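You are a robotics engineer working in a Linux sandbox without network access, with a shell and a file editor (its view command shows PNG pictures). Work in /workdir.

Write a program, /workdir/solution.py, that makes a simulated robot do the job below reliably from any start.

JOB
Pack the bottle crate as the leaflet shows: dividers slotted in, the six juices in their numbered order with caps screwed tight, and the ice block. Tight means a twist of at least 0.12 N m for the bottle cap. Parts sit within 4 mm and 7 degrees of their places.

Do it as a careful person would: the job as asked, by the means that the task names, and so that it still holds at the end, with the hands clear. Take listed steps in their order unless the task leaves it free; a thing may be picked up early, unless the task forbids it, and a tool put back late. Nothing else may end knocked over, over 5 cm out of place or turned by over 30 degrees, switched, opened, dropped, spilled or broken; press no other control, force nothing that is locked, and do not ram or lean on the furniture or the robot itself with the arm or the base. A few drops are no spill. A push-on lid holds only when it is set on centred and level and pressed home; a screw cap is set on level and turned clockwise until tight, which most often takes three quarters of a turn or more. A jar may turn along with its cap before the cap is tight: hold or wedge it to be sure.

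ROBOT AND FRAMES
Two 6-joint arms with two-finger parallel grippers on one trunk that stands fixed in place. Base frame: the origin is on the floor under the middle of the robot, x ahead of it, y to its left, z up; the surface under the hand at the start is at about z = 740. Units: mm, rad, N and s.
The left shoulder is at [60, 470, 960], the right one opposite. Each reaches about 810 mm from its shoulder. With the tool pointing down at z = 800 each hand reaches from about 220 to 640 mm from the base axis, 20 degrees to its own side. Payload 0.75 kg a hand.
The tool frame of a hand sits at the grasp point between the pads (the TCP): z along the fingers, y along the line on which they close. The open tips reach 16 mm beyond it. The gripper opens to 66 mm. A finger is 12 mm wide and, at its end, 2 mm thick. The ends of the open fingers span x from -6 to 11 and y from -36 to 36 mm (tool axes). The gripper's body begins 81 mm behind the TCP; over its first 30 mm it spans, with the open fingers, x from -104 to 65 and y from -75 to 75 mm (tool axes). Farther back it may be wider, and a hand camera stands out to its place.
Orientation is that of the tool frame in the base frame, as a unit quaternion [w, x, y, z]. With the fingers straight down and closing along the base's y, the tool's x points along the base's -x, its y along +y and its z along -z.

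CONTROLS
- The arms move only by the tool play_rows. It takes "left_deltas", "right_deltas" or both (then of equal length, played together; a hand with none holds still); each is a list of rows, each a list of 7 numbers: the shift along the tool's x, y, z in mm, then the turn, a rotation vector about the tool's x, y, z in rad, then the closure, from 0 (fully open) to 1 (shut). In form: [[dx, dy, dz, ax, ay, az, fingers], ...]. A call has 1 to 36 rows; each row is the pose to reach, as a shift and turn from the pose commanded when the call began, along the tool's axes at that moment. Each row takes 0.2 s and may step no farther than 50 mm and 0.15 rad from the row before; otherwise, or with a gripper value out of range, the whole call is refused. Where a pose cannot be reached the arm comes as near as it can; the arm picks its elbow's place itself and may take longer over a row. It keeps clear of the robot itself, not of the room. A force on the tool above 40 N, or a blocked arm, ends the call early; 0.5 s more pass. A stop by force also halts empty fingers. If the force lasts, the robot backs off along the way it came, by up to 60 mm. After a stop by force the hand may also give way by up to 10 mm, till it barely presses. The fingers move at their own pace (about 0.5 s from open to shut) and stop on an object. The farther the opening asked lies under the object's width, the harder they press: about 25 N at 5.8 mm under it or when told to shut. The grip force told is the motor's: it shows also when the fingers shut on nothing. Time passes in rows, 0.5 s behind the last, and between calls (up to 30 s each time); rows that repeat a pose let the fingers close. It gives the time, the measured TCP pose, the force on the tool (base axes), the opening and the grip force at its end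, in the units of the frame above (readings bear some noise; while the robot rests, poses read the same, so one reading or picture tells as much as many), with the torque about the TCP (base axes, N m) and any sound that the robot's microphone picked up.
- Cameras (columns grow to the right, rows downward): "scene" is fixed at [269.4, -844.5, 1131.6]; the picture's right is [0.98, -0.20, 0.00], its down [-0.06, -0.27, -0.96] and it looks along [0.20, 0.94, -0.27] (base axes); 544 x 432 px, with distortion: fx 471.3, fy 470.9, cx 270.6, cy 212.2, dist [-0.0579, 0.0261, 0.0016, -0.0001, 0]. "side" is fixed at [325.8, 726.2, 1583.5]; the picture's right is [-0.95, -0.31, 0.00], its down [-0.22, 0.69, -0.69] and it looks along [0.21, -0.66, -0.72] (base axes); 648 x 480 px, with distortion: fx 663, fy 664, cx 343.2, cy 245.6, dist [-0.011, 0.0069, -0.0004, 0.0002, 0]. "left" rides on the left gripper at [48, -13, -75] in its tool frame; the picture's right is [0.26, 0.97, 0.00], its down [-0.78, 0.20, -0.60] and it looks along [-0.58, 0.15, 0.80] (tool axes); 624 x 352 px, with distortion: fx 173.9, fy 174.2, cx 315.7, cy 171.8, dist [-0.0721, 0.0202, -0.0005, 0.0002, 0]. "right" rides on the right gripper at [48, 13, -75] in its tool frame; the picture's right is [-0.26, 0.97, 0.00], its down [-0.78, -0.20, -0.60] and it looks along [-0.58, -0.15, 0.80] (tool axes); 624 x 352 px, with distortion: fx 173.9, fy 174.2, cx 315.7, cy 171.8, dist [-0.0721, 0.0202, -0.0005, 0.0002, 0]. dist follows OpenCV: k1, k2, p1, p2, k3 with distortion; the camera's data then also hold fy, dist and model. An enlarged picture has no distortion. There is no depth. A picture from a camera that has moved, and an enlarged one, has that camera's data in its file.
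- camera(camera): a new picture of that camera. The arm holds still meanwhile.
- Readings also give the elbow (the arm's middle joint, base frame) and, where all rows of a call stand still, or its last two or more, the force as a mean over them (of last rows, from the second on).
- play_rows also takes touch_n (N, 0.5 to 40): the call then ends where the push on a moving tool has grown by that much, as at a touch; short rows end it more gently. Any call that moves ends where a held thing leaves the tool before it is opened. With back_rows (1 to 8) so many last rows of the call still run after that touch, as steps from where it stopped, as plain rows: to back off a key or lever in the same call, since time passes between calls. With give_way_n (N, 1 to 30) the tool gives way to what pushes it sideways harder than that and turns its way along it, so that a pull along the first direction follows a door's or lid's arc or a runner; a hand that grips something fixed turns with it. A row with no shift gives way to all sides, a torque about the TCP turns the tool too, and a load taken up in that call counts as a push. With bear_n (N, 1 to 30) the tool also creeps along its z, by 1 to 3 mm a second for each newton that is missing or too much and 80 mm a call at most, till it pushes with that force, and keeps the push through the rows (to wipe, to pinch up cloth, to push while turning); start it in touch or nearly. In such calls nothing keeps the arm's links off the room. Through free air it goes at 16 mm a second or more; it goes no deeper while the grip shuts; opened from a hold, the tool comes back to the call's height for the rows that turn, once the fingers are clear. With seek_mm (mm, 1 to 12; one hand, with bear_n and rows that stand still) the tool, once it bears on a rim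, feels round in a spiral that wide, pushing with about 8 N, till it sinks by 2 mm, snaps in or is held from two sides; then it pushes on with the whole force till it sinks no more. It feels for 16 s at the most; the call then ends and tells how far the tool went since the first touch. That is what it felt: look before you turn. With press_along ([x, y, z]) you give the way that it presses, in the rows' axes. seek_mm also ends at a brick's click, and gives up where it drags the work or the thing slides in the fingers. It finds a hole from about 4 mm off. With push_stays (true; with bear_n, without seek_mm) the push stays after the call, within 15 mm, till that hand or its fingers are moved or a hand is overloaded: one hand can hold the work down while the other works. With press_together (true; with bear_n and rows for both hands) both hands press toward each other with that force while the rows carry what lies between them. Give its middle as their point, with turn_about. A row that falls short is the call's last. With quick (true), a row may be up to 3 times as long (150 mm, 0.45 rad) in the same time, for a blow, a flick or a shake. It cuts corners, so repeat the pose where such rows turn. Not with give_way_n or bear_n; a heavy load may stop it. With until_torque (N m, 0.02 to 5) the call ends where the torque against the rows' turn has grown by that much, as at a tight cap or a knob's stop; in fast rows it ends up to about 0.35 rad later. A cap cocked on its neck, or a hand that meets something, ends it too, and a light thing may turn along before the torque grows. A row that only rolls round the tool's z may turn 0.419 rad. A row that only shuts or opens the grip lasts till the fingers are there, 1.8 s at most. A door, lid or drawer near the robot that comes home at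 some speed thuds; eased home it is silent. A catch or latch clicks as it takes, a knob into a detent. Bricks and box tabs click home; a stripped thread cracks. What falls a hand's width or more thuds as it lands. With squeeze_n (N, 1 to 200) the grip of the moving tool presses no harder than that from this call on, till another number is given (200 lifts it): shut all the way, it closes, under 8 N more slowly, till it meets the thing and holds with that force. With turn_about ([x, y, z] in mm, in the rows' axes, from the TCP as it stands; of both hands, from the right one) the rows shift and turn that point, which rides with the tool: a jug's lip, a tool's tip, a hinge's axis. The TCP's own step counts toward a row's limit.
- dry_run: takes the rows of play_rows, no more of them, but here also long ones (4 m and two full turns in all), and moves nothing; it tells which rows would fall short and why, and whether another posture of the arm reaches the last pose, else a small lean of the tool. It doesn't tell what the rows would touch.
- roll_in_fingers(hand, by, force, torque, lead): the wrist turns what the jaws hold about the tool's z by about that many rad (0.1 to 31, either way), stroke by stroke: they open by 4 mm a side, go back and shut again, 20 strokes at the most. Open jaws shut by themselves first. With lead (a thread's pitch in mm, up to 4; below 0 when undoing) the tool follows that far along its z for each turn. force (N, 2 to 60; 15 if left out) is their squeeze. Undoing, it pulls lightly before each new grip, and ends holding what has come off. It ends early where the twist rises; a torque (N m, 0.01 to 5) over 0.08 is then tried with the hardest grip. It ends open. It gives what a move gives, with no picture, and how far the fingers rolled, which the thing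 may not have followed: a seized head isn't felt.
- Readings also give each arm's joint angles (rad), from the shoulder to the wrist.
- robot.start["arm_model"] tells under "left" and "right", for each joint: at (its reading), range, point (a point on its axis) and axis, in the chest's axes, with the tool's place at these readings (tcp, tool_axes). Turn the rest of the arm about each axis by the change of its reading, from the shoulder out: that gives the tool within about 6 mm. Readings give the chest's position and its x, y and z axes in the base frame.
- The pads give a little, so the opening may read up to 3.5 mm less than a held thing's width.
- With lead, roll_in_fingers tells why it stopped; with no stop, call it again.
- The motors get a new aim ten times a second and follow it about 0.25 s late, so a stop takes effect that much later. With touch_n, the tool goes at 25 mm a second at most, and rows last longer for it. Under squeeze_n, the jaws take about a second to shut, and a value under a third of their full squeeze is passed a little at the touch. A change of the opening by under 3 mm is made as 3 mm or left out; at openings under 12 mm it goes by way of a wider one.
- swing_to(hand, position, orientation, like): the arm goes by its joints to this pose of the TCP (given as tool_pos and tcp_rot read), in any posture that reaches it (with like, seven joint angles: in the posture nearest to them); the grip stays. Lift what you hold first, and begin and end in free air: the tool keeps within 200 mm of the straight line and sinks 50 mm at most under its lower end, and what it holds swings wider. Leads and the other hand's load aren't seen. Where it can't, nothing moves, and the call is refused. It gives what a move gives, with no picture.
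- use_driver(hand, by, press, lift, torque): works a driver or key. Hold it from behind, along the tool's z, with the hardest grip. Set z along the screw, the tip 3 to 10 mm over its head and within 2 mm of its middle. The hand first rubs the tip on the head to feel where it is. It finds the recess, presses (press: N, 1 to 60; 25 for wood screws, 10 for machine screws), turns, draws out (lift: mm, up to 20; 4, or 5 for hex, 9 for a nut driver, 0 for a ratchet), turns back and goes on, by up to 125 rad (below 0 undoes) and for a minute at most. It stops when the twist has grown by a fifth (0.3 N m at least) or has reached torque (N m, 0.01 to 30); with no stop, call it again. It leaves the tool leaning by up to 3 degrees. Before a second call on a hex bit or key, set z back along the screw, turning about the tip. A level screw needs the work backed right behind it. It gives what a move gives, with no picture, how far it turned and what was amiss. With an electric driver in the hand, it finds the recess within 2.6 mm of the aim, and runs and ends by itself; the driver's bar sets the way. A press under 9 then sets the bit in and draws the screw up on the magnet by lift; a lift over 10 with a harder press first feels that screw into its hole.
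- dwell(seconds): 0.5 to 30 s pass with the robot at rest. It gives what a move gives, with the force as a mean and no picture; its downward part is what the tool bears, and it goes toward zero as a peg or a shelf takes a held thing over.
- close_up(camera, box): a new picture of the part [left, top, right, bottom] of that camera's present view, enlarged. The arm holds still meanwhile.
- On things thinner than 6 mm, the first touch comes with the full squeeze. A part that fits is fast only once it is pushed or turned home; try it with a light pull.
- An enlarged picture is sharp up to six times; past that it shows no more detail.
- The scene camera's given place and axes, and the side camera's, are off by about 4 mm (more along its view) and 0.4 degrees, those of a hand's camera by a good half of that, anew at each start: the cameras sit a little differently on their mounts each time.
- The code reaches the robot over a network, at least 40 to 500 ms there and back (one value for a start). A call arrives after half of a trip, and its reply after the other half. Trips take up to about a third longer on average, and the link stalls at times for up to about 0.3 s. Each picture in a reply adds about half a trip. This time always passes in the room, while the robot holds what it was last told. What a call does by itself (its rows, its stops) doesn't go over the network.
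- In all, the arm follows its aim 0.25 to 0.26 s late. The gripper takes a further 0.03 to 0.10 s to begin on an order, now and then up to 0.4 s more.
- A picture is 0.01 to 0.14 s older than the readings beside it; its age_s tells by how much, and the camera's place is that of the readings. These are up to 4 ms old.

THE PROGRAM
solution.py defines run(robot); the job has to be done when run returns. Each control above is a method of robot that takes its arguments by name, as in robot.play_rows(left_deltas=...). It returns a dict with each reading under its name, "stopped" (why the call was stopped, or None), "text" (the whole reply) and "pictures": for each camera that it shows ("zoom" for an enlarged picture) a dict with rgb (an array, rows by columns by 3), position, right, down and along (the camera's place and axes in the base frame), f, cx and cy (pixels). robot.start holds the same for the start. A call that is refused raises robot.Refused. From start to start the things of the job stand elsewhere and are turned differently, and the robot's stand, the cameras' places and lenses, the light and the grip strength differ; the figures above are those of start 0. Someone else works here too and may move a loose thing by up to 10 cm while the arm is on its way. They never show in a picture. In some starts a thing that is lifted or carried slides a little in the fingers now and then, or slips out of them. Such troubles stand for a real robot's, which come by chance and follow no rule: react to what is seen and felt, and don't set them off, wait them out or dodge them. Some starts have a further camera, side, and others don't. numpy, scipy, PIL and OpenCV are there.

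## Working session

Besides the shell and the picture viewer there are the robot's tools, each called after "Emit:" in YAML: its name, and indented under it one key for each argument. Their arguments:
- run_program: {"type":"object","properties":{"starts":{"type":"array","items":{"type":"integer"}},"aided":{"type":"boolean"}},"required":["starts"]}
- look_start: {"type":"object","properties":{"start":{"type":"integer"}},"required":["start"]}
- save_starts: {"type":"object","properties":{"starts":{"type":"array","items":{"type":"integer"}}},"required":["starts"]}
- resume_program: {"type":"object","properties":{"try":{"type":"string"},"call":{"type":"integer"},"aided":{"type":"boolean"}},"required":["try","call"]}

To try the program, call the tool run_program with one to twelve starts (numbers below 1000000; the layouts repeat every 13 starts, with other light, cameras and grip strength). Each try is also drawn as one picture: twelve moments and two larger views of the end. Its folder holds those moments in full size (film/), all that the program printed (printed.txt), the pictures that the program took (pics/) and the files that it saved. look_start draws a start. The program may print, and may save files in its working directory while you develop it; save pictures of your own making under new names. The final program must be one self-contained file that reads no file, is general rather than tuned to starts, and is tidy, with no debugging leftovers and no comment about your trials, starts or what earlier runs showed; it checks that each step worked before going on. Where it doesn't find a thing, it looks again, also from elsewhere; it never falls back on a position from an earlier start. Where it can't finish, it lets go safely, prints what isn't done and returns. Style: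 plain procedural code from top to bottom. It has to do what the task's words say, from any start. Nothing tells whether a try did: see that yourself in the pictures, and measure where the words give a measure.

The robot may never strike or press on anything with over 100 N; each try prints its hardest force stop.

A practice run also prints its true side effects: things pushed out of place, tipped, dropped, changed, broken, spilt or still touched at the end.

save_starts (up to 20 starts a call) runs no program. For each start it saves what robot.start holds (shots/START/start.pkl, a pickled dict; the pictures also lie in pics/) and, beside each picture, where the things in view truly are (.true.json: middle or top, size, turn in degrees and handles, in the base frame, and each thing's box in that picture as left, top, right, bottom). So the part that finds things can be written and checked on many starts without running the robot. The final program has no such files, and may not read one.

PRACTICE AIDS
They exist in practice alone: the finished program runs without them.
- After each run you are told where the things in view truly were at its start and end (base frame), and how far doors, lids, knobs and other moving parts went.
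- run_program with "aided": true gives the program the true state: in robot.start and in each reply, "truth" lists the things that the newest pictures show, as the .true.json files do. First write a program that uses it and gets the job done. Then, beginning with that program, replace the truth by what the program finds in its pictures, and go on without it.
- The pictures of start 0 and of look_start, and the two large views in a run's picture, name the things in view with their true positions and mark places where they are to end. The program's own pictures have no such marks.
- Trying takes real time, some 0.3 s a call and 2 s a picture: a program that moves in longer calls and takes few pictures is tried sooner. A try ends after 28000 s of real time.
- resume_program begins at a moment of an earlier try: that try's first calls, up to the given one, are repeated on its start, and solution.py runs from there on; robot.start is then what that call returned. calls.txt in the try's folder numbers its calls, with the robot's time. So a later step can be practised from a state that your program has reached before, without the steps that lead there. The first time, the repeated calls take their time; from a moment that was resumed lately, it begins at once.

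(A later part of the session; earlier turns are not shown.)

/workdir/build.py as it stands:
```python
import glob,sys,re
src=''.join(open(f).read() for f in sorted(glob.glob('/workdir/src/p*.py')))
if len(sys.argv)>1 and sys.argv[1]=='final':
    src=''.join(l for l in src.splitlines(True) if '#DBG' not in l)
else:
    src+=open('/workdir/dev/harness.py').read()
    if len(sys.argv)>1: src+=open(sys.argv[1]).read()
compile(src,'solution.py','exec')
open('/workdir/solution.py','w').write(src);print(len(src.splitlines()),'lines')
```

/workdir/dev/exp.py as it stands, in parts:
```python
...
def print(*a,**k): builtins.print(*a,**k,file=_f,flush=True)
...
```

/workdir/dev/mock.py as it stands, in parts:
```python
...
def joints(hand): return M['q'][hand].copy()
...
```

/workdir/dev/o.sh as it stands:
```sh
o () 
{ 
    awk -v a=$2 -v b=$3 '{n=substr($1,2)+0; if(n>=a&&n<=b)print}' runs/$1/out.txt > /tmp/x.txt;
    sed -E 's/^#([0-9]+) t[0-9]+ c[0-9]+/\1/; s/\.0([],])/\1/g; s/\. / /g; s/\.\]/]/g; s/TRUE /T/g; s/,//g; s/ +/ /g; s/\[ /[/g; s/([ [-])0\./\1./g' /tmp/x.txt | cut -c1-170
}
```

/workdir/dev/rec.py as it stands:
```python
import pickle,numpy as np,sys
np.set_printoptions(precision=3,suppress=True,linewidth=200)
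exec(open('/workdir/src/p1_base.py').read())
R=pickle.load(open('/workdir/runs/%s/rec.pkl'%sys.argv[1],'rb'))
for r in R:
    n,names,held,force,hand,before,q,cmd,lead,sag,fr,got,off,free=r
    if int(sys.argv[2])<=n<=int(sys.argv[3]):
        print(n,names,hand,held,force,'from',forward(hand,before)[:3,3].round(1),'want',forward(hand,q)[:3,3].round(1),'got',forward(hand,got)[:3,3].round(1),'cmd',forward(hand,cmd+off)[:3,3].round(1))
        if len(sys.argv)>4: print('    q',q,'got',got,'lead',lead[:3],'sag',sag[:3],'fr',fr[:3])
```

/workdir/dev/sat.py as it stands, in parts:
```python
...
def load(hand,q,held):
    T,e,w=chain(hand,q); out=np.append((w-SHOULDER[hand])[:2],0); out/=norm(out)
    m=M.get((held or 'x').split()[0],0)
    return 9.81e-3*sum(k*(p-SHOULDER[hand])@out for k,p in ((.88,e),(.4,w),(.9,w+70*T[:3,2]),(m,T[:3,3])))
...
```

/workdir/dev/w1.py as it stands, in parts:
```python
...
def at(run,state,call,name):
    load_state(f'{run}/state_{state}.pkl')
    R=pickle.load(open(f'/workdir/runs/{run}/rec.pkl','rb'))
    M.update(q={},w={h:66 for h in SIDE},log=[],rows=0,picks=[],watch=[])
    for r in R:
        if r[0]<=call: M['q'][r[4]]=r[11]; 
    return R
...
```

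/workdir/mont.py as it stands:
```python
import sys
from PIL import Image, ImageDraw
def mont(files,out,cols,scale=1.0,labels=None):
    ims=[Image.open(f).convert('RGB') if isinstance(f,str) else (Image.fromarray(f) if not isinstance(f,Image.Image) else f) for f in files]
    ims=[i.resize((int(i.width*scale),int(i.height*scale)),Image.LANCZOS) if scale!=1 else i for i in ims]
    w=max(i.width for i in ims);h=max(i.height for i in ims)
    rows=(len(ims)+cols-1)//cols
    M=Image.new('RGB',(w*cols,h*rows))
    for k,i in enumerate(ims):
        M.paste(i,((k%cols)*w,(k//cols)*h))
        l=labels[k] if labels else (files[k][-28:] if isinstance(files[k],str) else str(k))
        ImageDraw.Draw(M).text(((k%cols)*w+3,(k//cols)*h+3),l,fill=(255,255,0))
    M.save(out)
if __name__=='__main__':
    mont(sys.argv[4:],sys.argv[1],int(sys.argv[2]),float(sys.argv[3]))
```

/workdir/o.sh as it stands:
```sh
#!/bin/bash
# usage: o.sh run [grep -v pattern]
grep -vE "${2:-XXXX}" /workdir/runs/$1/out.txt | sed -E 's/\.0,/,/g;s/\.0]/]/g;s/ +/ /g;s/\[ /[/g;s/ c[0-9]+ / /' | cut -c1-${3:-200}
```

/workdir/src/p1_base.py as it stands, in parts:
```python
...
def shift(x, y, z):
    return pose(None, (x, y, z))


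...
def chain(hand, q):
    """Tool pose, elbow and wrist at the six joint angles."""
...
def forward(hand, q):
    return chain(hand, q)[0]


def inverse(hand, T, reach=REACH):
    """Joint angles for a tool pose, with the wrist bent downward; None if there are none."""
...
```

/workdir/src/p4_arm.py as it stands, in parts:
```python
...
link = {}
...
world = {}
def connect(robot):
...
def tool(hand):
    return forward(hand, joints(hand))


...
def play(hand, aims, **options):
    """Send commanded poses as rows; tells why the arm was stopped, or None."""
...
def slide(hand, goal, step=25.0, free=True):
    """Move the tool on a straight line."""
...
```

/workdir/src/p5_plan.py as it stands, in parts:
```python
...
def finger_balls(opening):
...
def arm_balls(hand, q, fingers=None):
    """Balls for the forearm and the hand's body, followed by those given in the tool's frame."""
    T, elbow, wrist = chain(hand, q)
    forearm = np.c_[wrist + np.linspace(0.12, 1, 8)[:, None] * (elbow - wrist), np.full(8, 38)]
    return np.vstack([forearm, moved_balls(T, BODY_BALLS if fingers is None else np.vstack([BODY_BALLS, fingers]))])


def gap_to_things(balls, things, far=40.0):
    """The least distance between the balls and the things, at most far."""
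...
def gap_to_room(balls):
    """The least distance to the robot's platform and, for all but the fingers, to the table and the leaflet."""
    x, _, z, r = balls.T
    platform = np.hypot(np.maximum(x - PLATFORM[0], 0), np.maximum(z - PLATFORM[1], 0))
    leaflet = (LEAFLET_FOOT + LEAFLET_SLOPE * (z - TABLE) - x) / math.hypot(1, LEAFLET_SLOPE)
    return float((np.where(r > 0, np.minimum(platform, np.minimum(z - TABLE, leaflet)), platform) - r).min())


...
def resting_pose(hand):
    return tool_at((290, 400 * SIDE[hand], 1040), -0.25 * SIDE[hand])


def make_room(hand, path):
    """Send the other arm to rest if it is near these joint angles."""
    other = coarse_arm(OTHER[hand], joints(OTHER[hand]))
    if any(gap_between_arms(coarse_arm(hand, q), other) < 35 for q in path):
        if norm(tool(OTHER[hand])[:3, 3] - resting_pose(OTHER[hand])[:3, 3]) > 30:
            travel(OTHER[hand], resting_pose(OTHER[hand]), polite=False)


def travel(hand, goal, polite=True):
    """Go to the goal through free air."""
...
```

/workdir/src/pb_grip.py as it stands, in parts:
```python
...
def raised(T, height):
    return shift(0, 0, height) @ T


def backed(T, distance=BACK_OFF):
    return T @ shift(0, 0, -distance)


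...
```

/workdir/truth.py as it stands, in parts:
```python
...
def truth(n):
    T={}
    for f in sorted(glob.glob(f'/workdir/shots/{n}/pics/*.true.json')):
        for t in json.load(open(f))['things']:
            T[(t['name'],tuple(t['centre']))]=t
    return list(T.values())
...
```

```bash
cd /workdir; cat > dev/w2.py <<'E'
exec(open('/workdir/dev/w1.py').read().split("if __name__=='__main__':\n    at(")[0])
R=at('043_start46',861,876,'ice')
hand='left'
q=joints(hand); T=tool(hand)
print(q, T)
b=arm_balls(hand,q,finger_balls(22))
for t in world.values(): print(t['name'],t['T'][:3,3], round(gap_to_things(b,[t],200),1))
print('room',gap_to_room(b))
print(b[:40].round())
print(chain(hand,q)[1:])
for r in R:
    if r[0]==879: print(r[5],r[6],r[7],r[11])
E
python3 dev/w2.py; sed -n 1,60p src/p2_shapes.py
```

```text
[ 1.32  0.93  1.09 -0.7   0.39  0.91] [[  -0.38    0.83    0.41  276.8 ]
 [   0.54    0.56   -0.62 -184.27]
 [  -0.75   -0.01   -0.66  827.73]
 [   0.      0.      0.      1.  ]]
crate [303.93  -0.56 740.72] 21.0
bottle 1 [276.15  71.17 747.13] 118.9
bottle 2 [274.73  16.7  747.84] 74.2
bottle 3 [276.4  -40.88 747.95] 20.3
bottle 4 [331.85  73.36 746.39] 130.4
bottle 5 [329.91  15.44 747.89] 77.5
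ice [674.5  264.48 739.76] 200
rack [ 503.26 -162.69  737.45] 161.1
short a [304.15 -12.53 746.78] 75.2
short b [303.17  43.46 746.51] 127.1
long [303.66  15.47 746.64] 61.8
bottle 6 [334.17 -40.1  747.52] 36.8
cap 1 [331.96  17.47 863.35] 83.8
cap 2 [275.13 -40.4  863.45] 17.8
cap 3 [332.31 -38.45 862.99] 35.8
cap 4 [274.92  16.91 863.34] 74.4
cap 5 [330.87  74.02 861.89] 136.8
cap 6 [275.33  72.11 862.63] 114.8
room 10.7209457778646
[[ 186.  -28.  976.   38.]
 [ 178.    5.  992.   38.]
 [ 170.   37. 1009.   38.]
 [ 161.   70. 1025.   38.]
 [ 153.  103. 1042.   38.]
 [ 145.  136. 1058.   38.]
 [ 136.  169. 1074.   38.]
 [ 128.  202. 1091.   38.]
 [ 195. -169.  894.   17.]
 [ 211. -157.  894.   17.]
 [ 228. -146.  894.   17.]
 [ 244. -135.  894.   17.]
 [ 261. -124.  893.   17.]
 [ 277. -112.  893.   17.]
 [ 294. -101.  893.   17.]
 [ 187. -158.  879.   17.]
 [ 204. -146.  879.   17.]
 [ 220. -135.  879.   17.]
 [ 237. -124.  879.   17.]
 [ 253. -113.  878.   17.]
 [ 270. -102.  878.   17.]
 [ 286.  -90.  878.   17.]
 [ 241. -136.  935.   25.]
 [ 248. -132.  935.   25.]
 [ 250. -150.  953.   25.]
 [ 257. -145.  953.   25.]
 [ 260. -163.  972.   25.]
 [ 267. -159.  972.   25.]
 [ 220. -123.  861.   17.]
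 [ 242. -109.  860.   17.]
 [ 212. -112.  844.   17.]
 [ 234.  -97.  844.   17.]
 [ 227. -109.  907.   36.]
 [ 215.  -91.  927.   36.]
 [ 205.  -75.  944.   36.]
 [ 194.  -60.  961.   36.]
 [ 275. -202.  819.    0.]
 [ 293. -189.  819.    0.]
 [ 273. -199.  815.    0.]
 [ 291. -186.  815.    0.]]
(array([ 128.  ,  202.05, 1090.86]), array([194.46, -59.8 , 960.43]))
[ 1.35  0.75  1.38 -1.16  0.3   1.41] [ 0.3  -0.39  2.03 -0.    1.5   0.05] [ 0.29 -0.4   2.01  0.03  1.49  0.03] [ 0.2  -0.44  2.19  0.07  1.36 -0.06]
# ---------------------------------------------------------------- the things' shapes
# Each thing's frame lies in the middle of its foot, z up. The crate has its ice
# compartment toward +x and its label toward -y.

TABLE = 740.0
PLATFORM = (185.0, 838.0)
FLOOR = 6.0
CELLS = {n + 1: (-72.0 + 56 * (n % 3), -28.0 + 56 * (n // 3)) for n in range(6)}
SEATS = {"long": [upright(-16, 0, FLOOR)],
         "short": [upright(-44, 0, FLOOR, PI / 2), upright(12, 0, FLOOR, PI / 2)],
         "ice": [upright(85, 0, FLOOR, PI / 2)]}
RACK_SLOTS = {"short a": -36.0, "short b": 0.0, "long": 36.0}
HALF_LENGTH = {"long": 81.5, "short": 53.5, "ice": 50.0}
HEIGHT = {"crate": 66.0, "long": 58.0, "short": 58.0, "bottle": 128.0, "cap": 16.0, "ice": 88.0, "rack": 22.0}
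CAP_RADIUS = 16.5
NECK_RADIUS = 13.3


def block(x0, x1, y0, y1, z0, z1):
    return [[x0, y0, z0], [x1, y1, z1]]


def centred(hx, hy, z0, z1):
    return block(-hx, hx, -hy, hy, z0, z1)


RAILS = [block(-50, 50, y + s * 5.5 - 3, y + s * 5.5 + 3, 6, 22) for y in RACK_SLOTS.values() for s in (-1, 1)]
SOLIDS = {kind: np.array(blocks, float) for kind, blocks in {
    "crate": [block(-106, 106, -62, -54, 0, 66), block(-106, 106, 54, 62, 0, 66), block(-106, -98, -62, 62, 0, 66),
              block(98, 106, -62, 62, 0, 66), block(66, 72, -62, 62, 0, 66), centred(106, 62, 0, FLOOR)],
    "rack": [centred(60.3, 53.2, 0, 6)] + RAILS,
    "long": [centred(81.5, 2, 0, 58)],
    "short": [centred(53.5, 2, 0, 58)],
    "ice": [centred(49, 10, 0, 87)],
    "bottle": [centred(23.3, 15, 0, 89), centred(15, 23.3, 0, 89), centred(20.3, 20.3, 0, 89), centred(15, 15, 88, 96),
               centred(11.8, 5, 88, 128), centred(5, 11.8, 88, 128), centred(9, 9, 88, 128)],
    "cap": [centred(15, 6.3, 0, 16), centred(6.3, 15, 0, 16), centred(11.5, 11.5, 0, 16)],
}.items()}
EXTENT = {kind: norm(blocks[:, 1].max(0) - blocks[:, 0].min(0)) / 2 for kind, blocks in SOLIDS.items()}

# Slices of a finger: from z, to z, half width, inner face, outer face (beyond the half opening).
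FINGER = [(8, 16, 7.5, 0, 5.5), (0, 8, 10, 0.8, 9), (-12, 0, 14, 1.6, 15), (-28, -12, 19.5, 2.8, 21),
          (-60, -28, 28, 4.4, 28), (-78, -60, 22, 7, 28)]
FINGER_X = 3.0
HAND_BODY = np.array([block(-25, 25, -75, 75, -100, -75), block(-112, 35, -24, 24, -140, -95), block(40, 64, -25, 25, -95, -70),
                      block(-34, 34, -34, 34, -230, -95)], float)


def finger_blocks(width):
    return np.array([block(FINGER_X - hx, FINGER_X + hx, *sorted((s * (width / 2 + a), s * (width / 2 + b))), z0, z1)
                     for z0, z1, hx, a, b in FINGER for s in (-1, 1)])


def segment(a, b, step=3.0):
    """Points along a straight edge, each followed by the edge's direction."""
    a, b = np.array(a, float), np.array(b, float)
    n = max(1, int(norm(b - a) / step))
    return np.hstack([a + (np.arange(n)[:, None] + 0.5) / n * (b - a), np.ones((n, 1)) * (b - a) / norm(b - a)])
```

```bash
cd /workdir; grep -rhoE "[^.;]*(commanded|short|as near)[^.;]*" runs/0[0-2]*/printed.txt runs/*/out.txt 2>/dev/null | sed -E 's/[0-9]+(\.[0-9]+)?/N/g' | sort | uniq -c | sort -rn | head -20 | cut -c1-260; python3 - <<'E'
import pickle
d=pickle.load(open('/workdir/shots/0/start.pkl','rb'))
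print(d['text'][:600] if 'text' in d else d.keys())
for j in d['arm_model']['left']['joints'] if 'joints' in d['arm_model']['left'] else d['arm_model']['left']: print(j)
E
python3 dev/rec.py 043_start46 873 878 v
```

```text
    194 #N tN cN held short b [N
    141 #N tN cN held short a [N
     46 #N tN cN refind short a right <N
     39 #N tN cN shut short a N
     34 #N tN cN plan short a right lean N
     28 #N tN cN shut short b N
     28 #N tN cN plan short b right lean N
     27 #N tN cN refind short b right <N
     25 #N tN cN CHECKPOINT short b
     24 #N tN cN at grip short a [-N
     24 #N tN cN CHECKPOINT short a
     22  the commanded pose is now the measured one
     15 #N tN cN at grip short b [-N
     14 N)), ('short b', [N
     14 #N tN cN slide rack short a right <N
     14 #N tN cN seated short b N [-N
     14 #N tN cN seated short a N [-N
     11 #N tN cN at grip short a [ N
      9 #N tN cN seated short b N [ N
      9 #N tN cN SETBACK Trouble('the fingers met something at the short a') ['pack', 'take_for_crate', 'pick', 'approach']
t: 0.0
left_tool_pos: [312.9, 164.6, 1073.9]
left_tcp_rot: [-0.004, 0.001, 1.0, 0.006]
left_contact_force: [-0.1, -0.3, 1.9]
left_moment: [0.0, -0.02, 0.01]
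left_width: 66.0
left_grip_force: 0.0
left_joint angles: [0.88, 0.14, 0.0, 1.347, 0.0, 1.67, 0.876]
left_elbow: [124.0, 392.2, 1249.1]
right_tool_pos: [389.2, -148.2, 969.3]
right_tcp_rot: [-0.004, -0.002, 1.0, -0.005]
right_contact_force: [0.3, 0.1, 0.1]
right_moment: [0.01, 0.01, 0.01]
right_width: 66.0
right_grip_force: 0.0
right_joint angles: [0.775, 0.38, 0.0, 1.349, -0.002, 1.426, 0.77]
right_elbow: [179.1, -352.9, 1215.9]
chest posi
at
range
point
axis
slides
tcp
tool_axes
873 ['travel', 'set_down', 'set_aside'] left ice [0.6, -1.8, -0.4] from [667.1 290.9 870.6] want [ 276.2 -179.9  848.2] got [ 273.8 -177.7  844. ] cmd [ 275.7 -181.7  853.5]
    q [ 1.32   0.899  1.05  -0.527  0.499  0.722] got [ 1.321  0.896  1.065 -0.524  0.493  0.723] lead [1. 1. 1.] sag [0.    0.027 0.011] fr [0.001 0.021 0.01 ]
875 ['slide', 'carry', 'set_down'] left ice [0.2, 0.5, 9.7] from [ 273.8 -177.7  844. ] want [ 274.5 -177.3  813.6] got [ 275.8 -181.9  827.9] cmd [ 273.9 -179.4  818.9]
    q [ 1.323  0.943  1.096 -0.656  0.413  0.863] got [ 1.323  0.928  1.088 -0.669  0.411  0.878] lead [1. 1. 1.] sag [0.    0.027 0.011] fr [0.001 0.021 0.01 ]
876 ['slide', 'carry', 'set_down'] left ice [-3.2, 7.8, 17.3] from [ 275.8 -181.9  827.9] want [ 274.5 -177.3  803.6] got [ 276.8 -184.3  827.7] cmd [ 274.7 -179.   808.5]
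    q [ 1.323  0.962  1.094 -0.681  0.399  0.891] got [ 1.322  0.933  1.088 -0.701  0.392  0.908] lead [0.11 1.   1.  ] sag [0.    0.027 0.011] fr [0.001 0.021 0.01 ]
878 ['slide', 'let_go', 'set_down'] left None [1.6, -6.9, -3.2] from [ 277.3 -184.   827.8] want [ 258.7 -155.9  857.6] got [ 258.3 -153.2  859.5] cmd [ 258.5 -160.5  885.1]
    q [ 1.344  0.77   1.301 -0.82   0.369  1.052] got [ 1.346  0.749  1.379 -1.161  0.302  1.407] lead [ 1. -1.  1.] sag [0.    0.023 0.009] fr [0.001 0.018 0.008]
```

```bash
cd /workdir; cat > dev/t13.py <<'E'
def dev_run(robot):
    connect(robot)
    def tell(tag):
        t=link['now']['text']
        print(tag, [l for l in t.split('\n') if not l.startswith(('left_','right_','t:','chest'))], {k:v for k,v in link['now'].items() if not k.startswith(('left_','right_','chest')) and k not in ('text','pictures','truth')})
    hand='left'
    q0=np.array([1.322,0.933,1.088,-0.701,0.392,0.908]); T0=forward(hand,q0)
    make_room(hand,[q0])
    travel('right',resting_pose('right'),False)
    travel(hand,raised(T0,160),False); tell('above')
    slide(hand,T0,15); tell('down'); print(joints(hand).round(2).tolist())
    slide(hand,backed(T0,45),15); tell('backed'); print(joints(hand).round(2).tolist(), inverse(hand,backed(T0,45)).round(2).tolist())
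    slide(hand,raised(T0,160),15); tell('up'); print(joints(hand).round(2).tolist(), inverse(hand,raised(T0,160)).round(2).tolist())
    play(hand,[shift(500,0,0)@raised(T0,160)]); tell('far'); print(tool(hand)[:3,3])
    play(hand,[raised(T0,160)]); tell('back'); print(tool(hand)[:3,3], raised(T0,160)[:3,3])
E
python3 build.py dev/t13.py; python3 - <<'E'
import json,glob
for n in range(13):
    import sys; sys.path.append('/workdir/dev')
    from truth import truth
    near=[(t['name'],t['centre']) for t in truth(n) if t['centre'][0]<370 and -270<t['centre'][1]<0]
    print(n,near)
E
```

```text
2585 lines
0 []
1 [('bottle cap', [277.0, -227.0, 748.0])]
2 [('bottle cap', [339.0, -266.0, 748.0]), ('bottle cap', [315.0, -148.0, 748.0]), ('bottle cap', [362.0, -77.0, 748.0])]
3 [('bottle cap', [273.0, -57.0, 748.0])]
4 [('bottle cap', [341.0, -198.0, 748.0])]
5 [('bottle cap', [249.0, -192.0, 748.0])]
6 [('bottle cap', [352.0, -30.0, 748.0]), ('bottle cap', [325.0, -213.0, 748.0])]
7 []
8 [('bottle cap', [278.0, -189.0, 748.0])]
9 [('bottle cap', [237.0, -40.0, 748.0])]
10 []
11 []
12 []
```

Emit:
run_program:
  starts: [7]
  aided: true

```text
start 7: the program ran to its end; ended at 21 s after 9 calls; force stops 0; side effects: none; picture: runs/044_start7/film.png
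truly, at the start (base frame, mm): bottle crate middle [530.0, 160.0, 773.0], turned -90.0 degrees; long divider middle [649.0, -65.0, 775.0], turned -64.0 degrees; short divider middle [584.0, -97.0, 775.0], turned -64.0 degrees; short divider middle [617.0, -81.0, 775.0], turned -64.0 degrees; ice block middle [675.0, 262.0, 784.0], turned 79.0 degrees; juice bottle middle [536.0, 340.0, 804.0], turned -28.0 degrees; juice bottle middle [532.0, 437.0, 804.0], turned 145.0 degrees; juice bottle middle [349.0, 129.0, 804.0], turned 120.0 degrees; juice bottle middle [330.0, 439.0, 804.0], turned 62.0 degrees; juice bottle middle [639.0, 106.0, 804.0], turned -67.0 degrees; juice bottle middle [353.0, 261.0, 804.0], turned 22.0 degrees; bottle cap middle [466.0, 14.0, 748.0], turned 22.0 degrees; bottle cap middle [370.0, -206.0, 748.0], turned -102.0 degrees; bottle cap middle [655.0, -231.0, 748.0], turned 61.0 degrees; bottle cap middle [421.0, 171.0, 748.0], turned -168.0 degrees; bottle cap middle [372.0, 62.0, 748.0], turned 84.0 degrees
truly, at the end (base frame, mm): bottle crate middle [530.0, 160.0, 773.0], turned -90.0 degrees; long divider middle [649.0, -65.0, 775.0], turned -64.0 degrees; short divider middle [584.0, -97.0, 775.0], turned -64.0 degrees; short divider middle [617.0, -81.0, 775.0], turned -64.0 degrees; ice block middle [675.0, 262.0, 784.0], turned 79.0 degrees; juice bottle middle [536.0, 340.0, 804.0], turned -28.0 degrees; juice bottle middle [532.0, 437.0, 804.0], turned 145.0 degrees; juice bottle middle [349.0, 129.0, 804.0], turned 120.0 degrees; juice bottle middle [330.0, 439.0, 804.0], turned 62.0 degrees; juice bottle middle [639.0, 106.0, 804.0], turned -67.0 degrees; juice bottle middle [353.0, 261.0, 804.0], turned 22.0 degrees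; bottle cap middle [466.0, 14.0, 748.0], turned 22.0 degrees; bottle cap middle [370.0, -206.0, 748.0], turned -102.0 degrees; bottle cap middle [655.0, -231.0, 748.0], turned 61.0 degrees; bottle cap middle [421.0, 171.0, 748.0], turned -168.0 degrees; bottle cap middle [372.0, 62.0, 748.0], turned 84.0 degrees
above ["left joints allow a turn about the tool's z of: [3.491, -2.443]"] {'stopped': None, 't': 10.1, "left joints allow a turn about the tool's z of": [3.491, -2.443]}
down ["left joints allow a turn about the tool's z of: [2.269, -2.094]"] {'stopped': None, 't': 12.9, "left joints allow a turn about the tool's z of": [2.269, -2.094]}
[1.32, 0.93, 1.09, -0.69, 0.39, 0.9]
backed ["left joints allow a turn about the tool's z of: [4.014, -1.92]"] {'stopped': None, 't': 14.3, "left joints allow a turn about the tool's z of": [4.014, -1.92]}
[1.34, 0.77, 1.3, -0.8, 0.37, 1.03] [1.34, 0.77, 1.3, -0.81, 0.37, 1.04]
up ["left joints allow a turn about the tool's z of: [3.491, -2.443]"] {'stopped': None, 't': 16.9, "left joints allow a turn about the tool's z of": [3.491, -2.443]}
[1.32, 0.75, 0.89, -0.37, 0.73, 0.53] [1.32, 0.75, 0.89, -0.38, 0.73, 0.54]
far ['left hand out of reach, approached as far as the arm can: row 3 (row 3: the arm is stretched; short by 24.0 mm and 0.0 rad)', "left joints allow a turn about the tool's z of: [3.142, -2.793]"] {'stopped': None, 't': 18.3, 'left hand out of reach, approached as far as the arm can': 'row 3 (row 3: the arm is stretched; short by 24.0 mm and 0.0 rad)', "left joints allow a turn about the tool's z of": [3.142, -2.793]}
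[ 391.7 -181.1  978.9]
back ["left hand out of reach, approached as far as the arm can: row 11 (row 11: the arm would meet the robot's body; short by 35.0 mm and 0.0 rad)", "left joints allow a turn about the tool's z of: [4.189, -1.92]"] {'stopped': None, 't': 21.3, 'left hand out of reach, approached as far as the arm can': "row 11 (row 11: the arm would meet the robot's body; short by 35.0 mm and 0.0 rad)", "left joints allow a turn about the tool's z of": [4.189, -1.92]}
[ -76.7 -180.5  982.1] [ 277.  -184.1  987.4]
```

```bash
cd /workdir; . dev/o.sh; o 043_start37 236 410; ls runs/043_start37 | grep -E "^o[0-9]+_(2[4-9]|3|40)"| tr '\n' ' '
```

```text
236 lowered 16.25 [.9 -1.1 -2.2] [.9 -.5 0]
237 lowered 4.00 [2.3 -3.7 2.8] [1.1 -2.4 9]
243 seated bottle 2 2 [-3.3 -2.2 1.7] [-1.7 1.4 .5] .73 312 [.2 .2 .3] T[331 -78 810] y-177.0 t0 err [-1.3 1.1 2.3] -3.0
243 CHECKPOINT bottle 2
243 plan bottle 3 left lean 54.00 cost 2.85 drop .00 <329.7 -19.4 746.5 y-.5 t0.2> [] draw [-40.3 29.6 0 ]
245 refind bottle 3 left <653.5 33.2 739.6 y-2.3 t0.6> .77 175 moved [-.6 -.7 -.4] T[653 34 804] y-97.0 t0 err [1.2 -.9 -.4] 4.7
249 at grip bottle 3 [1.5 .2 .5] [.2 .2 -.2]
253 shut bottle 3 26.10 27.90
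254 drawn [-.6 -.3 12.4] [6 -4.6 -6.3]
257 refind crate left <301.4 -59.2 740.0 y89.5 t0.0> .00 0 moved [0 0 0] T[303 -61 773] y90.0 t0 err [-1.6 1.8 0 ] -.5
258 held bottle 3 [.67] 2 in hand [-3.7 1.3 1.1] [-.6 .3 -.6] T[329 -20 950] y-95.0 t1 err [1.6 1.2 .1] 5.3
258 line up [.9 .5 2.2] [0 .8 .7]
259 lowered 74.00 [.3 -1.4 -2.2] [0 -.6 -.4]
260 refind crate left <299.8 -60.5 740.0 y89.2 t0.0> .56 13 moved [-.1 0 -0 ] T[303 -61 773] y90.0 t0 err [-3.2 .5 -0 ] -.8
261 held bottle 3 [.73] 2 in hand [.9 -.4 -1.5] [.4 -.7 .2] T[326 -22 874] y-96.0 t1 err [.9 .7 .7] 5.0
261 line up [-1.2 -1.7 -2.9] [-.4 -.1 -.3]
265 refind crate left <299.7 -60.8 740.0 y89.4 t0.0> .00 0 moved [0 0 0] T[303 -61 773] y90.0 t0 err [-3.3 .2 0 ] -.6
266 held bottle 3 [.7] 2 in hand [-.1 1.6 4.8] [1.7 3.7 -.8] T[327 -21 878] y-95.0 t1 err [.5 -0 -2.1] 3.7
266 line up [-3 0 -.8] [-.4 3.9 -.7]
270 refind crate left <298.0 -61.8 740.0 y89.4 t0.0> .00 0 moved [0 0 0] T[303 -61 773] y90.0 t0 err [-5 -.8 0 ] -.6
271 held bottle 3 [.69] 2 in hand [.2 -.5 -.4] [1.5 -.7 1.5] T[325 -22 878] y-94.0 t3 err [1.3 .1 -1.9] 1.6
271 line up [1.2 .4 -1.1] [.3 -.4 -1.9]
275 refind crate left <297.2 -62.2 740.0 y89.5 t0.0> .00 0 moved [0 0 0] T[303 -61 773] y90.0 t0 err [-5.8 -1.2 0 ] -.5
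276 held bottle 3 [.74] 2 in hand [1.6 -.3 -6.1] [-2.2 -2.9 -.5] T[323 -22 878] y-92.0 t2 err [-1.2 2 .3] 3.6
276 line up [-0 -.9 1 ] [-0 -3 1.8]
280 lowered 53.00 [3.3 -.9 10.3] [-.2 2.8 9.1]
280 CAUGHT .00
282 refind crate left <298.3 -59.3 740.5 y88.6 t0.0> .40 8 moved [1.5 .9 .5] T[303 -61 773] y90.0 t0 err [-4.7 1.7 .5] -1.4
283 held bottle 3 [.77] 2 in hand [-1.1 -.9 4 ] [2.3 4.2 1.8] T[323 -24 879] y-95.0 t4 err [.8 .5 -1 ] 2.1
283 line up [-4.5 -2.3 -.3] [-0 3.6 -2.5]
287 refind crate left <296.0 -61.8 740.0 y89.5 t0.0> .00 0 moved [0 0 0] T[303 -61 773] y90.0 t0 err [-7 -.8 0 ] -.5
288 held bottle 3 [.76] 2 in hand [-0 .1 .1] [.1 -0 0 ] T[323 -22 879] y-92.0 t0 err [1.4 -.1 -1.1] 1.5
288 line up [-.8 -.3 .4] [-.1 -.3 -.1]
289 lowered 53.00 [2.7 -1.2 9.4] [1 -.5 8.6]
289 CAUGHT .00
291 refind crate left <296.3 -62.2 740.0 y89.5 t0.0> .00 0 moved [0 0 0] T[303 -61 773] y90.0 t0 err [-6.7 -1.2 0 ] -.5
292 held bottle 3 [.76] 2 in hand [-.2 .1 -.8] [-.5 2.3 -.1] T[323 -23 879] y-93.0 t3 err [.7 .5 -.5] 3.1
292 line up [-3.4 -1 1 ] [-.1 2.4 .4]
296 refind crate left <295.8 -61.9 740.0 y89.6 t0.0> .00 0 moved [0 0 0] T[303 -61 773] y90.0 t0 err [-7.2 -.9 0 ] -.4
297 held bottle 3 [.74] 2 in hand [.1 -0 -.2] [0 -.3 -0 ] T[319 -22 876] y-94.0 t2 err [.9 .6 -1.1] 3.5
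297 line up [-3.6 .5 -2.3] [.1 .3 -.1]
301 refind crate left <295.5 -62.1 740.0 y89.6 t0.0> .00 0 moved [0 0 0] T[303 -61 773] y90.0 t0 err [-7.5 -1.1 0 ] -.4
302 held bottle 3 [.74] 2 in hand [-.4 -.8 .7] [2.3 .4 2 ] T[323 -21 876] y-93.0 t2 err [1.4 .3 -.9] .2
302 line up [.1 1.8 -3.1] [.6 .6 -2.4]
306 refind crate left <295.5 -62.4 740.0 y89.5 t0.0> .00 0 moved [0 0 0] T[303 -61 773] y90.0 t0 err [-7.5 -1.4 0 ] -.5
307 held bottle 3 [.74] 2 in hand [0 .1 -.1] [-.5 -.1 -.3] T[323 -23 880] y-91.0 t1 err [1.6 .7 -1 ] .9
307 line up [1.5 -.8 1 ] [-.2 -.2 .4]
311 lowered 53.00 [4.4 -1.8 8.8] [.2 -.1 7.9]
311 CAUGHT .00
313 refind crate left <294.8 -62.4 740.0 y89.5 t0.0> .00 0 moved [0 0 0] T[303 -61 773] y90.0 t0 err [-8.2 -1.4 0 ] -.5
314 held bottle 3 [.77] 2 in hand [-.8 .3 .4] [-.2 4.2 -.1] T[322 -24 881] y-92.0 t5 err [1.4 .9 -.6] 1.8
314 line up [-4.4 -2.3 2.5] [.4 4.2 .3]
318 refind crate left <294.5 -61.7 740.0 y89.5 t0.0> .00 0 moved [0 0 0] T[303 -61 773] y90.0 t0 err [-8.5 -.7 0 ] -.5
319 held bottle 3 [.73] 2 in hand [.1 -0 -.3] [-0 -.5 .1] T[319 -20 877] y-92.0 t1 err [1.5 .9 -.5] 1.8
319 line up [-2.4 1.1 -1.6] [.1 -.4 .1]
323 refind crate left <294.9 -61.9 740.0 y89.5 t0.0> .00 0 moved [0 0 0] T[303 -61 773] y90.0 t0 err [-8.1 -.9 0 ] -.5
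324 held bottle 3 [.73] 2 in hand [-0 .1 .1] [-.2 .2 -.2] T[323 -20 879] y-92.0 t1 err [1.5 .2 -.7] 2.0
324 line up [1.3 1.2 .6] [.1 .1 .4]
328 refind crate left <294.5 -62.0 740.0 y89.5 t0.0> .00 0 moved [0 0 0] T[303 -61 773] y90.0 t0 err [-8.5 -1 0 ] -.5
329 held bottle 3 [.75] 2 in hand [-0 .1 .1] [.1 .2 -.1] T[324 -22 880] y-92.0 t1 err [.6 .6 -.8] 1.4
329 line up [.8 -1 .7] [-.2 .3 -.2]
330 lowered 53.00 [3.8 -1.6 9.2] [.3 .9 8.4]
330 CAUGHT .00
332 refind crate left <294.5 -61.6 740.0 y89.5 t0.0> .00 0 moved [0 0 0] T[303 -61 773] y90.0 t0 err [-8.5 -.6 0 ] -.5
333 held bottle 3 [.75] 2 in hand [-.6 .1 -.2] [-.7 2.7 -.1] T[322 -21 880] y-93.0 t3 err [1 .7 -.6] 3.3
333 line up [-3.1 2.6 1 ] [.1 2.5 .8]
337 refind crate left <294.7 -61.1 740.0 y89.5 t0.0> .00 0 moved [0 0 0] T[303 -61 773] y90.0 t0 err [-8.3 -.1 0 ] -.5
338 held bottle 3 [.72] 2 in hand [0 0 -0] [-0 -.1 -0 ] T[322 -24 878] y-93.0 t2 err [1.2 1.1 -.4] 2.8
338 line up [-1.1 -.8 -1 ] [-.6 .3 .2]
339 lowered 53.00 [3.5 .5 9.1] [.3 4.3 9.4]
339 CAUGHT .00
341 refind crate left <294.8 -61.4 740.0 y89.5 t0.0> .00 0 moved [0 0 0] T[303 -61 773] y90.0 t0 err [-8.2 -.4 0 ] -.5
342 held bottle 3 [.76] 2 in hand [-.8 .3 .3] [1.2 3.5 .2] T[321 -22 879] y-94.0 t4 err [1.1 .7 -.4] 2.5
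342 line up [-5.2 .3 .2] [0 3.5 -2.1]
346 refind crate left <294.8 -61.2 740.0 y89.6 t0.0> .00 0 moved [0 0 0] T[303 -61 773] y90.0 t0 err [-8.2 -.2 0 ] -.4
347 held bottle 3 [.75] 2 in hand [-0 -.3 .1] [.3 -.1 .5] T[321 -23 878] y-92.0 t1 err [1.7 .5 .3] 1.6
347 line up [.2 -.3 0 ] [.3 -.3 -.7]
348 lowered 53.00 [2.5 -.3 9.1] [-.7 4.5 8.9]
348 CAUGHT .00
350 refind crate left <294.5 -61.3 740.0 y89.5 t0.0> .00 0 moved [0 0 0] T[303 -61 773] y90.0 t0 err [-8.5 -.3 0 ] -.5
351 held bottle 3 [.76] 2 in hand [-.6 .4 .1] [.9 3.3 -.2] T[321 -21 882] y-92.0 t4 err [.9 .6 -.3] 2.0
351 line up [-4.7 1.2 3.3] [-.1 3.1 1.5]
355 refind crate left <294.3 -61.1 740.0 y89.6 t0.0> .00 0 moved [0 0 0] T[303 -61 773] y90.0 t0 err [-8.7 -.1 0 ] -.4
356 held bottle 3 [.76] 2 in hand [0 -.1 -.1] [-.6 -.1 -.1] T[321 -24 880] y-94.0 t0 err [1.3 1.3 -.6] 2.8
356 line up [-.3 -1.3 1 ] [-.1 -.2 .2]
360 refind crate left <294.1 -61.1 740.0 y89.6 t0.0> .00 0 moved [0 0 0] T[303 -61 773] y90.0 t0 err [-8.9 -.1 0 ] -.4
361 held bottle 3 [.74] 2 in hand [-0 -.1 .1] [.5 0 .3] T[321 -21 878] y-93.0 t1 err [1.4 1.4 -.2] 1.7
361 line up [-.7 2.2 -.7] [-0 .4 .1]
365 refind crate left <294.0 -61.0 740.0 y89.6 t0.0> .00 0 moved [0 0 0] T[303 -61 773] y90.0 t0 err [-9 -0 0] -.4
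366 held bottle 3 [.72] 2 in hand [-0 -.1 .1] [.1 .1 .1] T[321 -23 878] y-93.0 t1 err [.9 .5 -.4] 1.7
366 line up [-.6 -1.3 -1.1] [-.3 0 .1]
370 lowered 53.00 [3 -.2 9.4] [.4 1.7 6.7]
370 CAUGHT .00
372 refind crate left <293.8 -61.1 740.0 y89.6 t0.0> .00 0 moved [0 0 0] T[303 -61 773] y90.0 t0 err [-9.2 -.1 0 ] -.4
373 held bottle 3 [.74] 2 in hand [-.4 .3 -.2] [.3 2.3 -.1] T[321 -20 881] y-94.0 t3 err [.3 1.5 0 ] 2.8
373 line up [-5.4 3.4 2.3] [.3 2.7 -.9]
377 refind crate left <293.8 -60.9 740.0 y89.6 t0.0> .00 0 moved [0 0 0] T[303 -61 773] y90.0 t0 err [-9.2 .1 0 ] -.4
378 held bottle 3 [.77] 2 in hand [-0 0 -.1] [-.1 -.2 -0 ] T[323 -23 879] y-93.0 t0 err [.8 .9 .4] 2.9
378 line up [-0 -.9 .7] [-.1 -.2 .3]
379 lowered 53.00 [2.1 -1.6 9.3] [.4 1.1 7.1]
379 CAUGHT .00
381 refind crate left <293.9 -61.0 740.0 y89.6 t0.0> .00 0 moved [0 0 0] T[303 -61 773] y90.0 t0 err [-9.1 0 0 ] -.4
382 held bottle 3 [.78] 2 in hand [-.4 .3 0 ] [1 2.5 -.1] T[322 -23 880] y-93.0 t3 err [.7 .7 -.5] 1.7
382 line up [-1.2 -.3 .4] [-.3 2.7 -.9]
386 refind crate left <293.3 -61.1 740.0 y89.6 t0.0> .00 0 moved [0 0 0] T[303 -61 773] y90.0 t0 err [-9.7 -.1 0 ] -.4
387 held bottle 3 [.78] 2 in hand [-0 0 -.1] [-.1 -.2 -0 ] T[320 -20 875] y-92.0 t1 err [.3 1.3 -0 ] 2.2
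387 line up [-.8 2.9 -4.4] [.1 .2 .5]
391 refind crate left <293.2 -60.9 740.0 y89.6 t0.0> .00 0 moved [0 0 0] T[303 -61 773] y90.0 t0 err [-9.8 .1 0 ] -.4
392 held bottle 3 [.74] 2 in hand [-0 -0 0] [-.3 -0 0 ] T[320 -23 878] y-93.0 t1 err [.8 1.3 .3] 2.7
392 line up [.8 -.5 .9] [-.2 -.3 .1]
393 lowered 53.00 [2.9 -.1 8.9] [.9 3.8 9.8]
393 CAUGHT .00
394 SETBACK Trouble('the bottle 3 does not go in') ['pack2354' 'put_in_crate2148' 'enter2096']
394 CHECKPOINT setback
398 held bottle 3 [.6] 1 in hand [-.4 .1 0 ] [-2.4 2.9 -.7] T[610 66 826] y-95.0 t3 err [.2 -0 -.8] 5.4
400 set down bottle 3 <618.5 49.7 771.2 y-2.7 t3.0>
403 SETBACK Trouble('the left arm finds no free way') ['look_again1492' 'survey_views1140' 'travel930']
403 CHECKPOINT setback
o040_243_fitbottle2.jpg o041_245_refindbottle3.jpg o042_257_refindcrate.jpg o043_258_fitbottle3.jpg o044_260_refindcrate.jpg o045_261_fitbottle3.jpg o046_265_refindcrate.jpg o047_266_fitbottle3.jpg o048_270_refindcrate.jpg o049_271_fitbottle3.jpg o050_275_refindcrate.jpg o051_276_fitbottle3.jpg o052_282_refindcrate.jpg o053_283_fitbottle3.jpg o054_287_refindcrate.jpg o055_288_fitbottle3.jpg o056_291_refindcrate.jpg o057_292_fitbottle3.jpg o058_296_refindcrate.jpg o059_297_fitbottle3.jpg o060_301_refindcrate.jpg o061_302_fitbottle3.jpg o062_306_refindcrate.jpg o063_307_fitbottle3.jpg o064_313_refindcrate.jpg o065_314_fitbottle3.jpg o066_318_refindcrate.jpg o067_319_fitbottle3.jpg o068_323_refindcrate.jpg o069_324_fitbottle3.jpg o070_328_refindcrate.jpg o071_329_fitbottle3.jpg o072_332_refindcrate.jpg o073_333_fitbottle3.jpg o074_337_refindcrate.jpg o075_338_fitbottle3.jpg o076_341_refindcrate.jpg o077_342_fitbottle3.jpg o078_346_refindcrate.jpg o079_347_fitbottle3.jpg o080_350_refindcrate.jpg o081_351_fitbottle3.jpg o082_355_refindcrate.jpg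 o083_356_fitbottle3.jpg o084_360_refindcrate.jpg o085_361_fitbottle3.jpg o086_365_refindcrate.jpg o087_366_fitbottle3.jpg o088_372_refindcrate.jpg o089_373_fitbottle3.jpg o090_377_refindcrate.jpg o091_378_fitbottle3.jpg o092_381_refindcrate.jpg o093_382_fitbottle3.jpg o094_386_refindcrate.jpg o095_387_fitbottle3.jpg o096_391_refindcrate.jpg o097_392_fitbottle3.jpg 
```

```bash
cd /workdir; cat src/pa_look.py
```

```text
# ---------------------------------------------------------------- looking closely
# A close look places things as the looking hand sees them, so that hand's own errors drop out.

NEARLY_STANDING = (6, 6, 3, 0.01, 0.01, 0.1)
GOOD = {"crate": 0.6, "rack": 0.45, "long": 0.5, "short": 0.5, "bottle": 0.5, "cap": 0.6, "ice": 0.6}


def gone(name):
    return Trouble(f"the {name} is not where it was last seen")


def put_down(name, T):
    """Note a thing's pose; what sits in it or on it goes along."""
    world[name]["T"] = T
    for other in world.values():
        if other.get("base") == name:
            put_down(other["name"], T @ other["seat"])


def best_fit(views, thing, guesses, others, schedules=((12, 9, 6, 4, 3, 2.5), (5, 4, 3, 2.5))):
    """The best of the fits from several guesses; the views stay as they are."""
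    best = None
    for T in guesses:
        for reaches in schedules:
            trial = dict(thing, T=T)
            fit([dict(view) for view in views], [trial], others, reaches)
            if best is None or trial["score"] > best["score"]:
                best = trial
            if best["score"] > 0.93:
                return best
    return best


def fixed_view(hand, points, margin):
    view = dict(zoom_on(hand, points, margin), slack=FIXED)
    gradients(view)
    return view


def held_things():
    for hand, arm in arms.items():
        if arm["held"]:
            world[arm["held"]]["T"] = tool(hand) @ inv(arm["grip"])
    return [world[arm["held"]] for arm in arms.values() if arm["held"]]


def in_the_way(name):
    return others_than(name) + held_things()


def refind(view, name, radius=10.0):
    """A standing thing near its last place, as this view shows it; None if it is not there."""
    start, others = level(world[name]["T"], TABLE + FLOOR * ("base" in world[name])), in_the_way(name)
    thing = dict(world[name], T=start, slack=NEARLY_STANDING)
    turns = [0] if thing["kind"] == "cap" else [-6, 0, 6] if thing["kind"] == "bottle" else [-3, 0, 3]
    guesses = [start] + sweep([view], thing, radius, np.radians(turns), others, 1.0, 3, 2)
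    if name in DIVIDERS:
        guesses += [sweep([view], dict(thing, T=start @ pose(rot((lean, 0, 0)))), radius, [0], others, 1.0, 3, 1)[0] for lean in (-0.09, 0.09)]
    fits = [best_fit([view], thing, [T], others) for T in guesses]
    found = max(fits, key=lambda f: f["score"] - 2 * norm(f["T"][:3, 3] - start[:3, 3]) / max(f["count"], 30) * (name == "crate"))
    if name != "crate" or found["score"] < 0.7 or found["count"] < 60:  #DBG
        trace("refind", name, view["hand"], found["T"], found["score"], found["count"], "moved", found["T"][:3, 3] - thing["T"][:3, 3], truth_error(found))  #DBG
        show("refind " + name, [view], [found], others)  #DBG
    if found["score"] < GOOD[thing["kind"]]:
        return None
    return found if name == "crate" else dict(found, T=upright(*apply(found["T"], (0, 0, 20))[:2], found["T"][2, 3], yaw_of(found["T"])))


def look_at(hand, name):
    """Check from where the hand is that the thing still stands in its place."""
    view = fixed_view(hand, corners(world[name]), 22)
    found = refind(view, name) or refind(view, name, 20.0)
    if found:
        put_down(name, found["T"])
    return found is not None


def view_poses(hand, point, distances, leans):
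    """Free poses from which the hand's camera sees the point."""
    outward = math.atan2(*(point - SHOULDER[hand])[1::-1])
    things, fingers = in_the_way(None), finger_balls(OPENING)
    for distance in distances:
        for lean in leans:
            for turn in (0, -0.4, 0.4, -0.8, 0.8, -1.2, 1.2):
                T = looking_at(hand, point, outward + turn, lean, distance)
                q = inverse(hand, T, REACH - 5)
                if q is not None and q[4] > 0.35 and clearance(hand, q, fingers, things) > 25 and arm_balls(hand, q, fingers)[:, 2].min() > TABLE + 110:
                    yield T, q


def sight_of(hand, q, points):
    """The share of the points that the hand's camera would see at these joint angles."""
    T = camera_pose(hand, q)
    view = dict(rgb=np.empty((216, 384, 0)), f=174.0, c=np.array([192.0, 172.0]), T=T,
                hands=[(inv(arms[hand]["mount"]), finger_blocks(OPENING)), hand_blocks(OTHER[hand], T)])
    return unhidden(view, points, in_the_way(None)).mean()


def breadth(points, eye):
    """How broad a cloud of points looks from the eye, as a share of its broadest look."""
    spread, sight = np.cov(points.T) + np.eye(3), points.mean(0) - eye
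    return math.sqrt(np.linalg.eigvalsh(spread)[0] * sight @ np.linalg.solve(spread, sight)) / norm(sight)


def watch(hand, points):
    """Bring this hand to where it sees the points and the crate from the side while the other hand works there."""
    busy = coarse_arm(OTHER[hand], joints(OTHER[hand]))
    busy = np.vstack([busy, busy - (0, 0, 70, 0), np.append(apply(tool(OTHER[hand]), (0, 0, -115)), 125)])
    outline_of_crate = apply(world["crate"]["T"], SHARP_EDGES["crate"][::6, :3])
    middle = (2 * points.mean(0) + world["crate"]["T"][:3, 3]) / 3

    def worth(q):
        if gap_between_arms(coarse_arm(hand, q), busy) < 25:
            return 0.0
        return (sight_of(hand, q, points) * min(1.0, 5 * sight_of(hand, q, outline_of_crate)) ** 2
                * min(1.0, lean_of(forward(hand, q)) / 0.8) * min(1.0, 0.15 + 1.3 * breadth(points, camera_pose(hand, q)[:3, 3])))

    if width(hand) < OPENING - 3:
        set_fingers(hand, OPENING)
    ranked = sorted(((worth(q), T) for T, q in view_poses(hand, middle, (290, 350, 410), (1.05, 0.85, 0.6))), key=lambda item: -item[0])
    near = norm(camera_pose(hand, joints(hand))[:3, 3] - middle) < 450 and tilt_of(tool(hand)) < PI - 0.5
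    present = worth(joints(hand)) if near else 0.0
    for share, T in ranked[:16]:
        path = share > max(present / 0.75, 0.05) and find_way(hand, joints(hand), T, finger_balls(OPENING), in_the_way(None))
        if path and all(gap_between_arms(coarse_arm(hand, q), busy) > 10 for q in path[1:]):
            travel(hand, T, polite=False)
            return True
    return present > 0.05


def look_into_crate(hand, points):
    """This hand's view of the points and the crate and, where it can be had, the other hand's."""
    watched = watch(OTHER[hand], points)
    views = [fixed_view(hand, np.vstack([points, corners(world["crate"])[1::2]]), 10)]
    own = refind(views[0], "crate")
    if own:
        put_down("crate", own["T"])
    if watched:
        side = fixed_view(OTHER[hand], np.vstack([points, corners(world["crate"])]), 10)
        seen = refind(side, "crate")
        if seen and seen["count"] * seen["score"] > 65:
            views.append(dict(side, T=world["crate"]["T"] @ inv(seen["T"]) @ side["T"], slack=(2, 2, 2, 0.005, 0.005, 0.005)))
    if not own and len(views) < 2:
        raise gone("crate")
    return views


def squared(grip):
    """A grip on a flat thing, as the shut pads force it to be."""
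    across = grip[:3, 1] * np.sign(grip[1, 1])
    T = nudge(grip, np.r_[0, 0, 0, cross(across, np.array([0, 1.0, 0]))], grip[:3, 3])
    return shift(0, -T[1, 3], 0) @ T


def fit_held(hand, views):
    """The held thing as the views show it, allowing for some sliding in the fingers."""
    held, hold, grip = dict(world[arms[hand]["held"]], slack=LOOSE), views[0]["T"] @ inv(arms[hand]["mount"]), arms[hand]["grip"]
    slips = [(0, 0, 0), (0, 5, 0), (0, -5, 0), (4, 0, 0), (-4, 0, 0), (0, 0, 0.09), (0, 0, -0.09)]
    if held["kind"] in HALF_LENGTH:
        held["slack"], grip, slips = BETWEEN_PADS, squared(grip), slips + [(0, 0, 0.22), (0, 0, -0.22)]
    guesses = [hold @ nudge(inv(grip), np.array([x, 0, z, 0, pivot, 0]), np.array([FINGER_X, 0, PAD])) for x, z, pivot in slips]
    free = best_fit(views, held, guesses, others_than())
    if held["kind"] != "cap":
        return free
    untilted = best_fit(views, dict(held, slack=(2, 2, 2, 0.001, 0.001, 0.01)), guesses[:5], others_than())
    return free if free["score"] > untilted["score"] + 0.15 else untilted


def fit_standing(views, name, turns=(0.0,)):
    """A bottle that stands on the crate's floor, as the views show it."""
    seat = upright(*CELLS[BOTTLES.index(name) + 1], FLOOR)
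    guesses = [world["crate"]["T"] @ seat @ upright(0, 0, 0, turn) for turn in turns]
    return best_fit(views, dict(world[name], slack=(2, 2, 0.5, 0.01, 0.01, 0.1)), guesses, in_the_way(name), ((6, 5, 4, 3, 2.5),))


def refine_together(views, things):
    """Fit the things and the crate to all views at once; notes where the crate is."""
    crate = dict(world["crate"], slack=(2, 2, 1, 0.005, 0.005, 0.02))
    fit(views, [crate] + things, in_the_way(None), (4, 3, 2.5, 2.5))
    put_down("crate", crate["T"])
    show("fit " + things[0]["name"], views, [crate] + things, in_the_way(None))  #DBG


def still_holds(hand):
    return width(hand) > 0.5 * THICKNESS[world[arms[hand]["held"]]["kind"]] - 1


def measure_held(hand, over_crate=False, bottle=None):
    """See how the thing sits in the fingers and where the crate, and a bottle in it, lie under it."""
    arm = arms[hand]
    if not still_holds(hand):
        raise Trouble(f"the {arm['held']} slipped out of the fingers")
    points = apply(held_things()[0]["T"], THING_BALLS[held_things()[0]["kind"]][::3, :3])
    if bottle:
        points = np.vstack([points, apply(world[bottle]["T"], NECK_TOP[::2, :3])])
    views = look_into_crate(hand, points) if over_crate else [fixed_view(hand, points, 10)]
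    things = [fit_held(hand, views)] + ([fit_standing(views, bottle)] if bottle else [])
    if over_crate:
        refine_together(views, things)
    held, hold = things[0], views[0]["T"] @ inv(arm["mount"])
    trace("held", held["name"], [round(t["score"], 2) for t in things], len(views), "in hand", (inv(hold) @ held["T"] @ arm["grip"])[:3, 3],  #DBG
          rotvec(inv(hold) @ held["T"] @ arm["grip"]) / DEG, *[truth_error(t) for t in things])  #DBG
    if held["score"] < 0.8 * GOOD[held["kind"]]:
        keep("held", (views, things, in_the_way(None), hold))  #DBG
        return False
    arm["grip"] = inv(held["T"]) @ hold
    if bottle and things[1]["score"] > 0.8 * GOOD["bottle"]:
        world[bottle].update(T=things[1]["T"], seat=inv(world["crate"]["T"]) @ things[1]["T"])
    return True


def find_near(views, name):
    """The crate or the rack with all that it holds, at or round its last place."""
    start, near = level(world[name]["T"]), views_of(views, world[name]["T"])
    parts = [(thing["kind"], inv(start) @ thing["T"]) for thing in world.values() if name in (thing["name"], thing.get("base"))]
    fits = []
    for T in [start] + sweep(near, dict(world[name], T=start), 120, np.radians(np.arange(-45, 46, 5)), step=4.0, parts=parts):
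        put_down(name, T)
        fits.append(dict(world[name], slack=STANDING))
        fit([dict(view) for view in near], fits[-1:], in_the_way(name), (8, 6, 5, 4, 3, 2.5, 2.5))
    best = max(fits, key=lambda found: found["score"] * min(found["count"], 200) ** 0.2 * (1.1 if found is fits[0] else 1))
    trace("find near", name, best["T"], [(round(f["score"], 2), f["count"]) for f in fits], truth_error(best))  #DBG
    put_down(name, level(best["T"]) if best["score"] > GOOD[name] else start)
    return best["score"] > GOOD[name]


def look_again():
    """Forget where the loose things stood, and find them and their holders anew."""
    views = survey_views()
    for name in [thing["name"] for thing in others_than() if is_loose(thing)]:
        del world[name]
    if not find_near(views, "crate"):
        raise gone("crate")
    if "rack" in world:
        find_near(views, "rack")
    find_rest(views)
```

```bash
cd /workdir/runs/043_start37; python3 ../../mont.py /workdir/m.png 1 1.0 o043_258_fitbottle3.jpg o045_261_fitbottle3.jpg o097_392_fitbottle3.jpg
```

```text
(no output)
```

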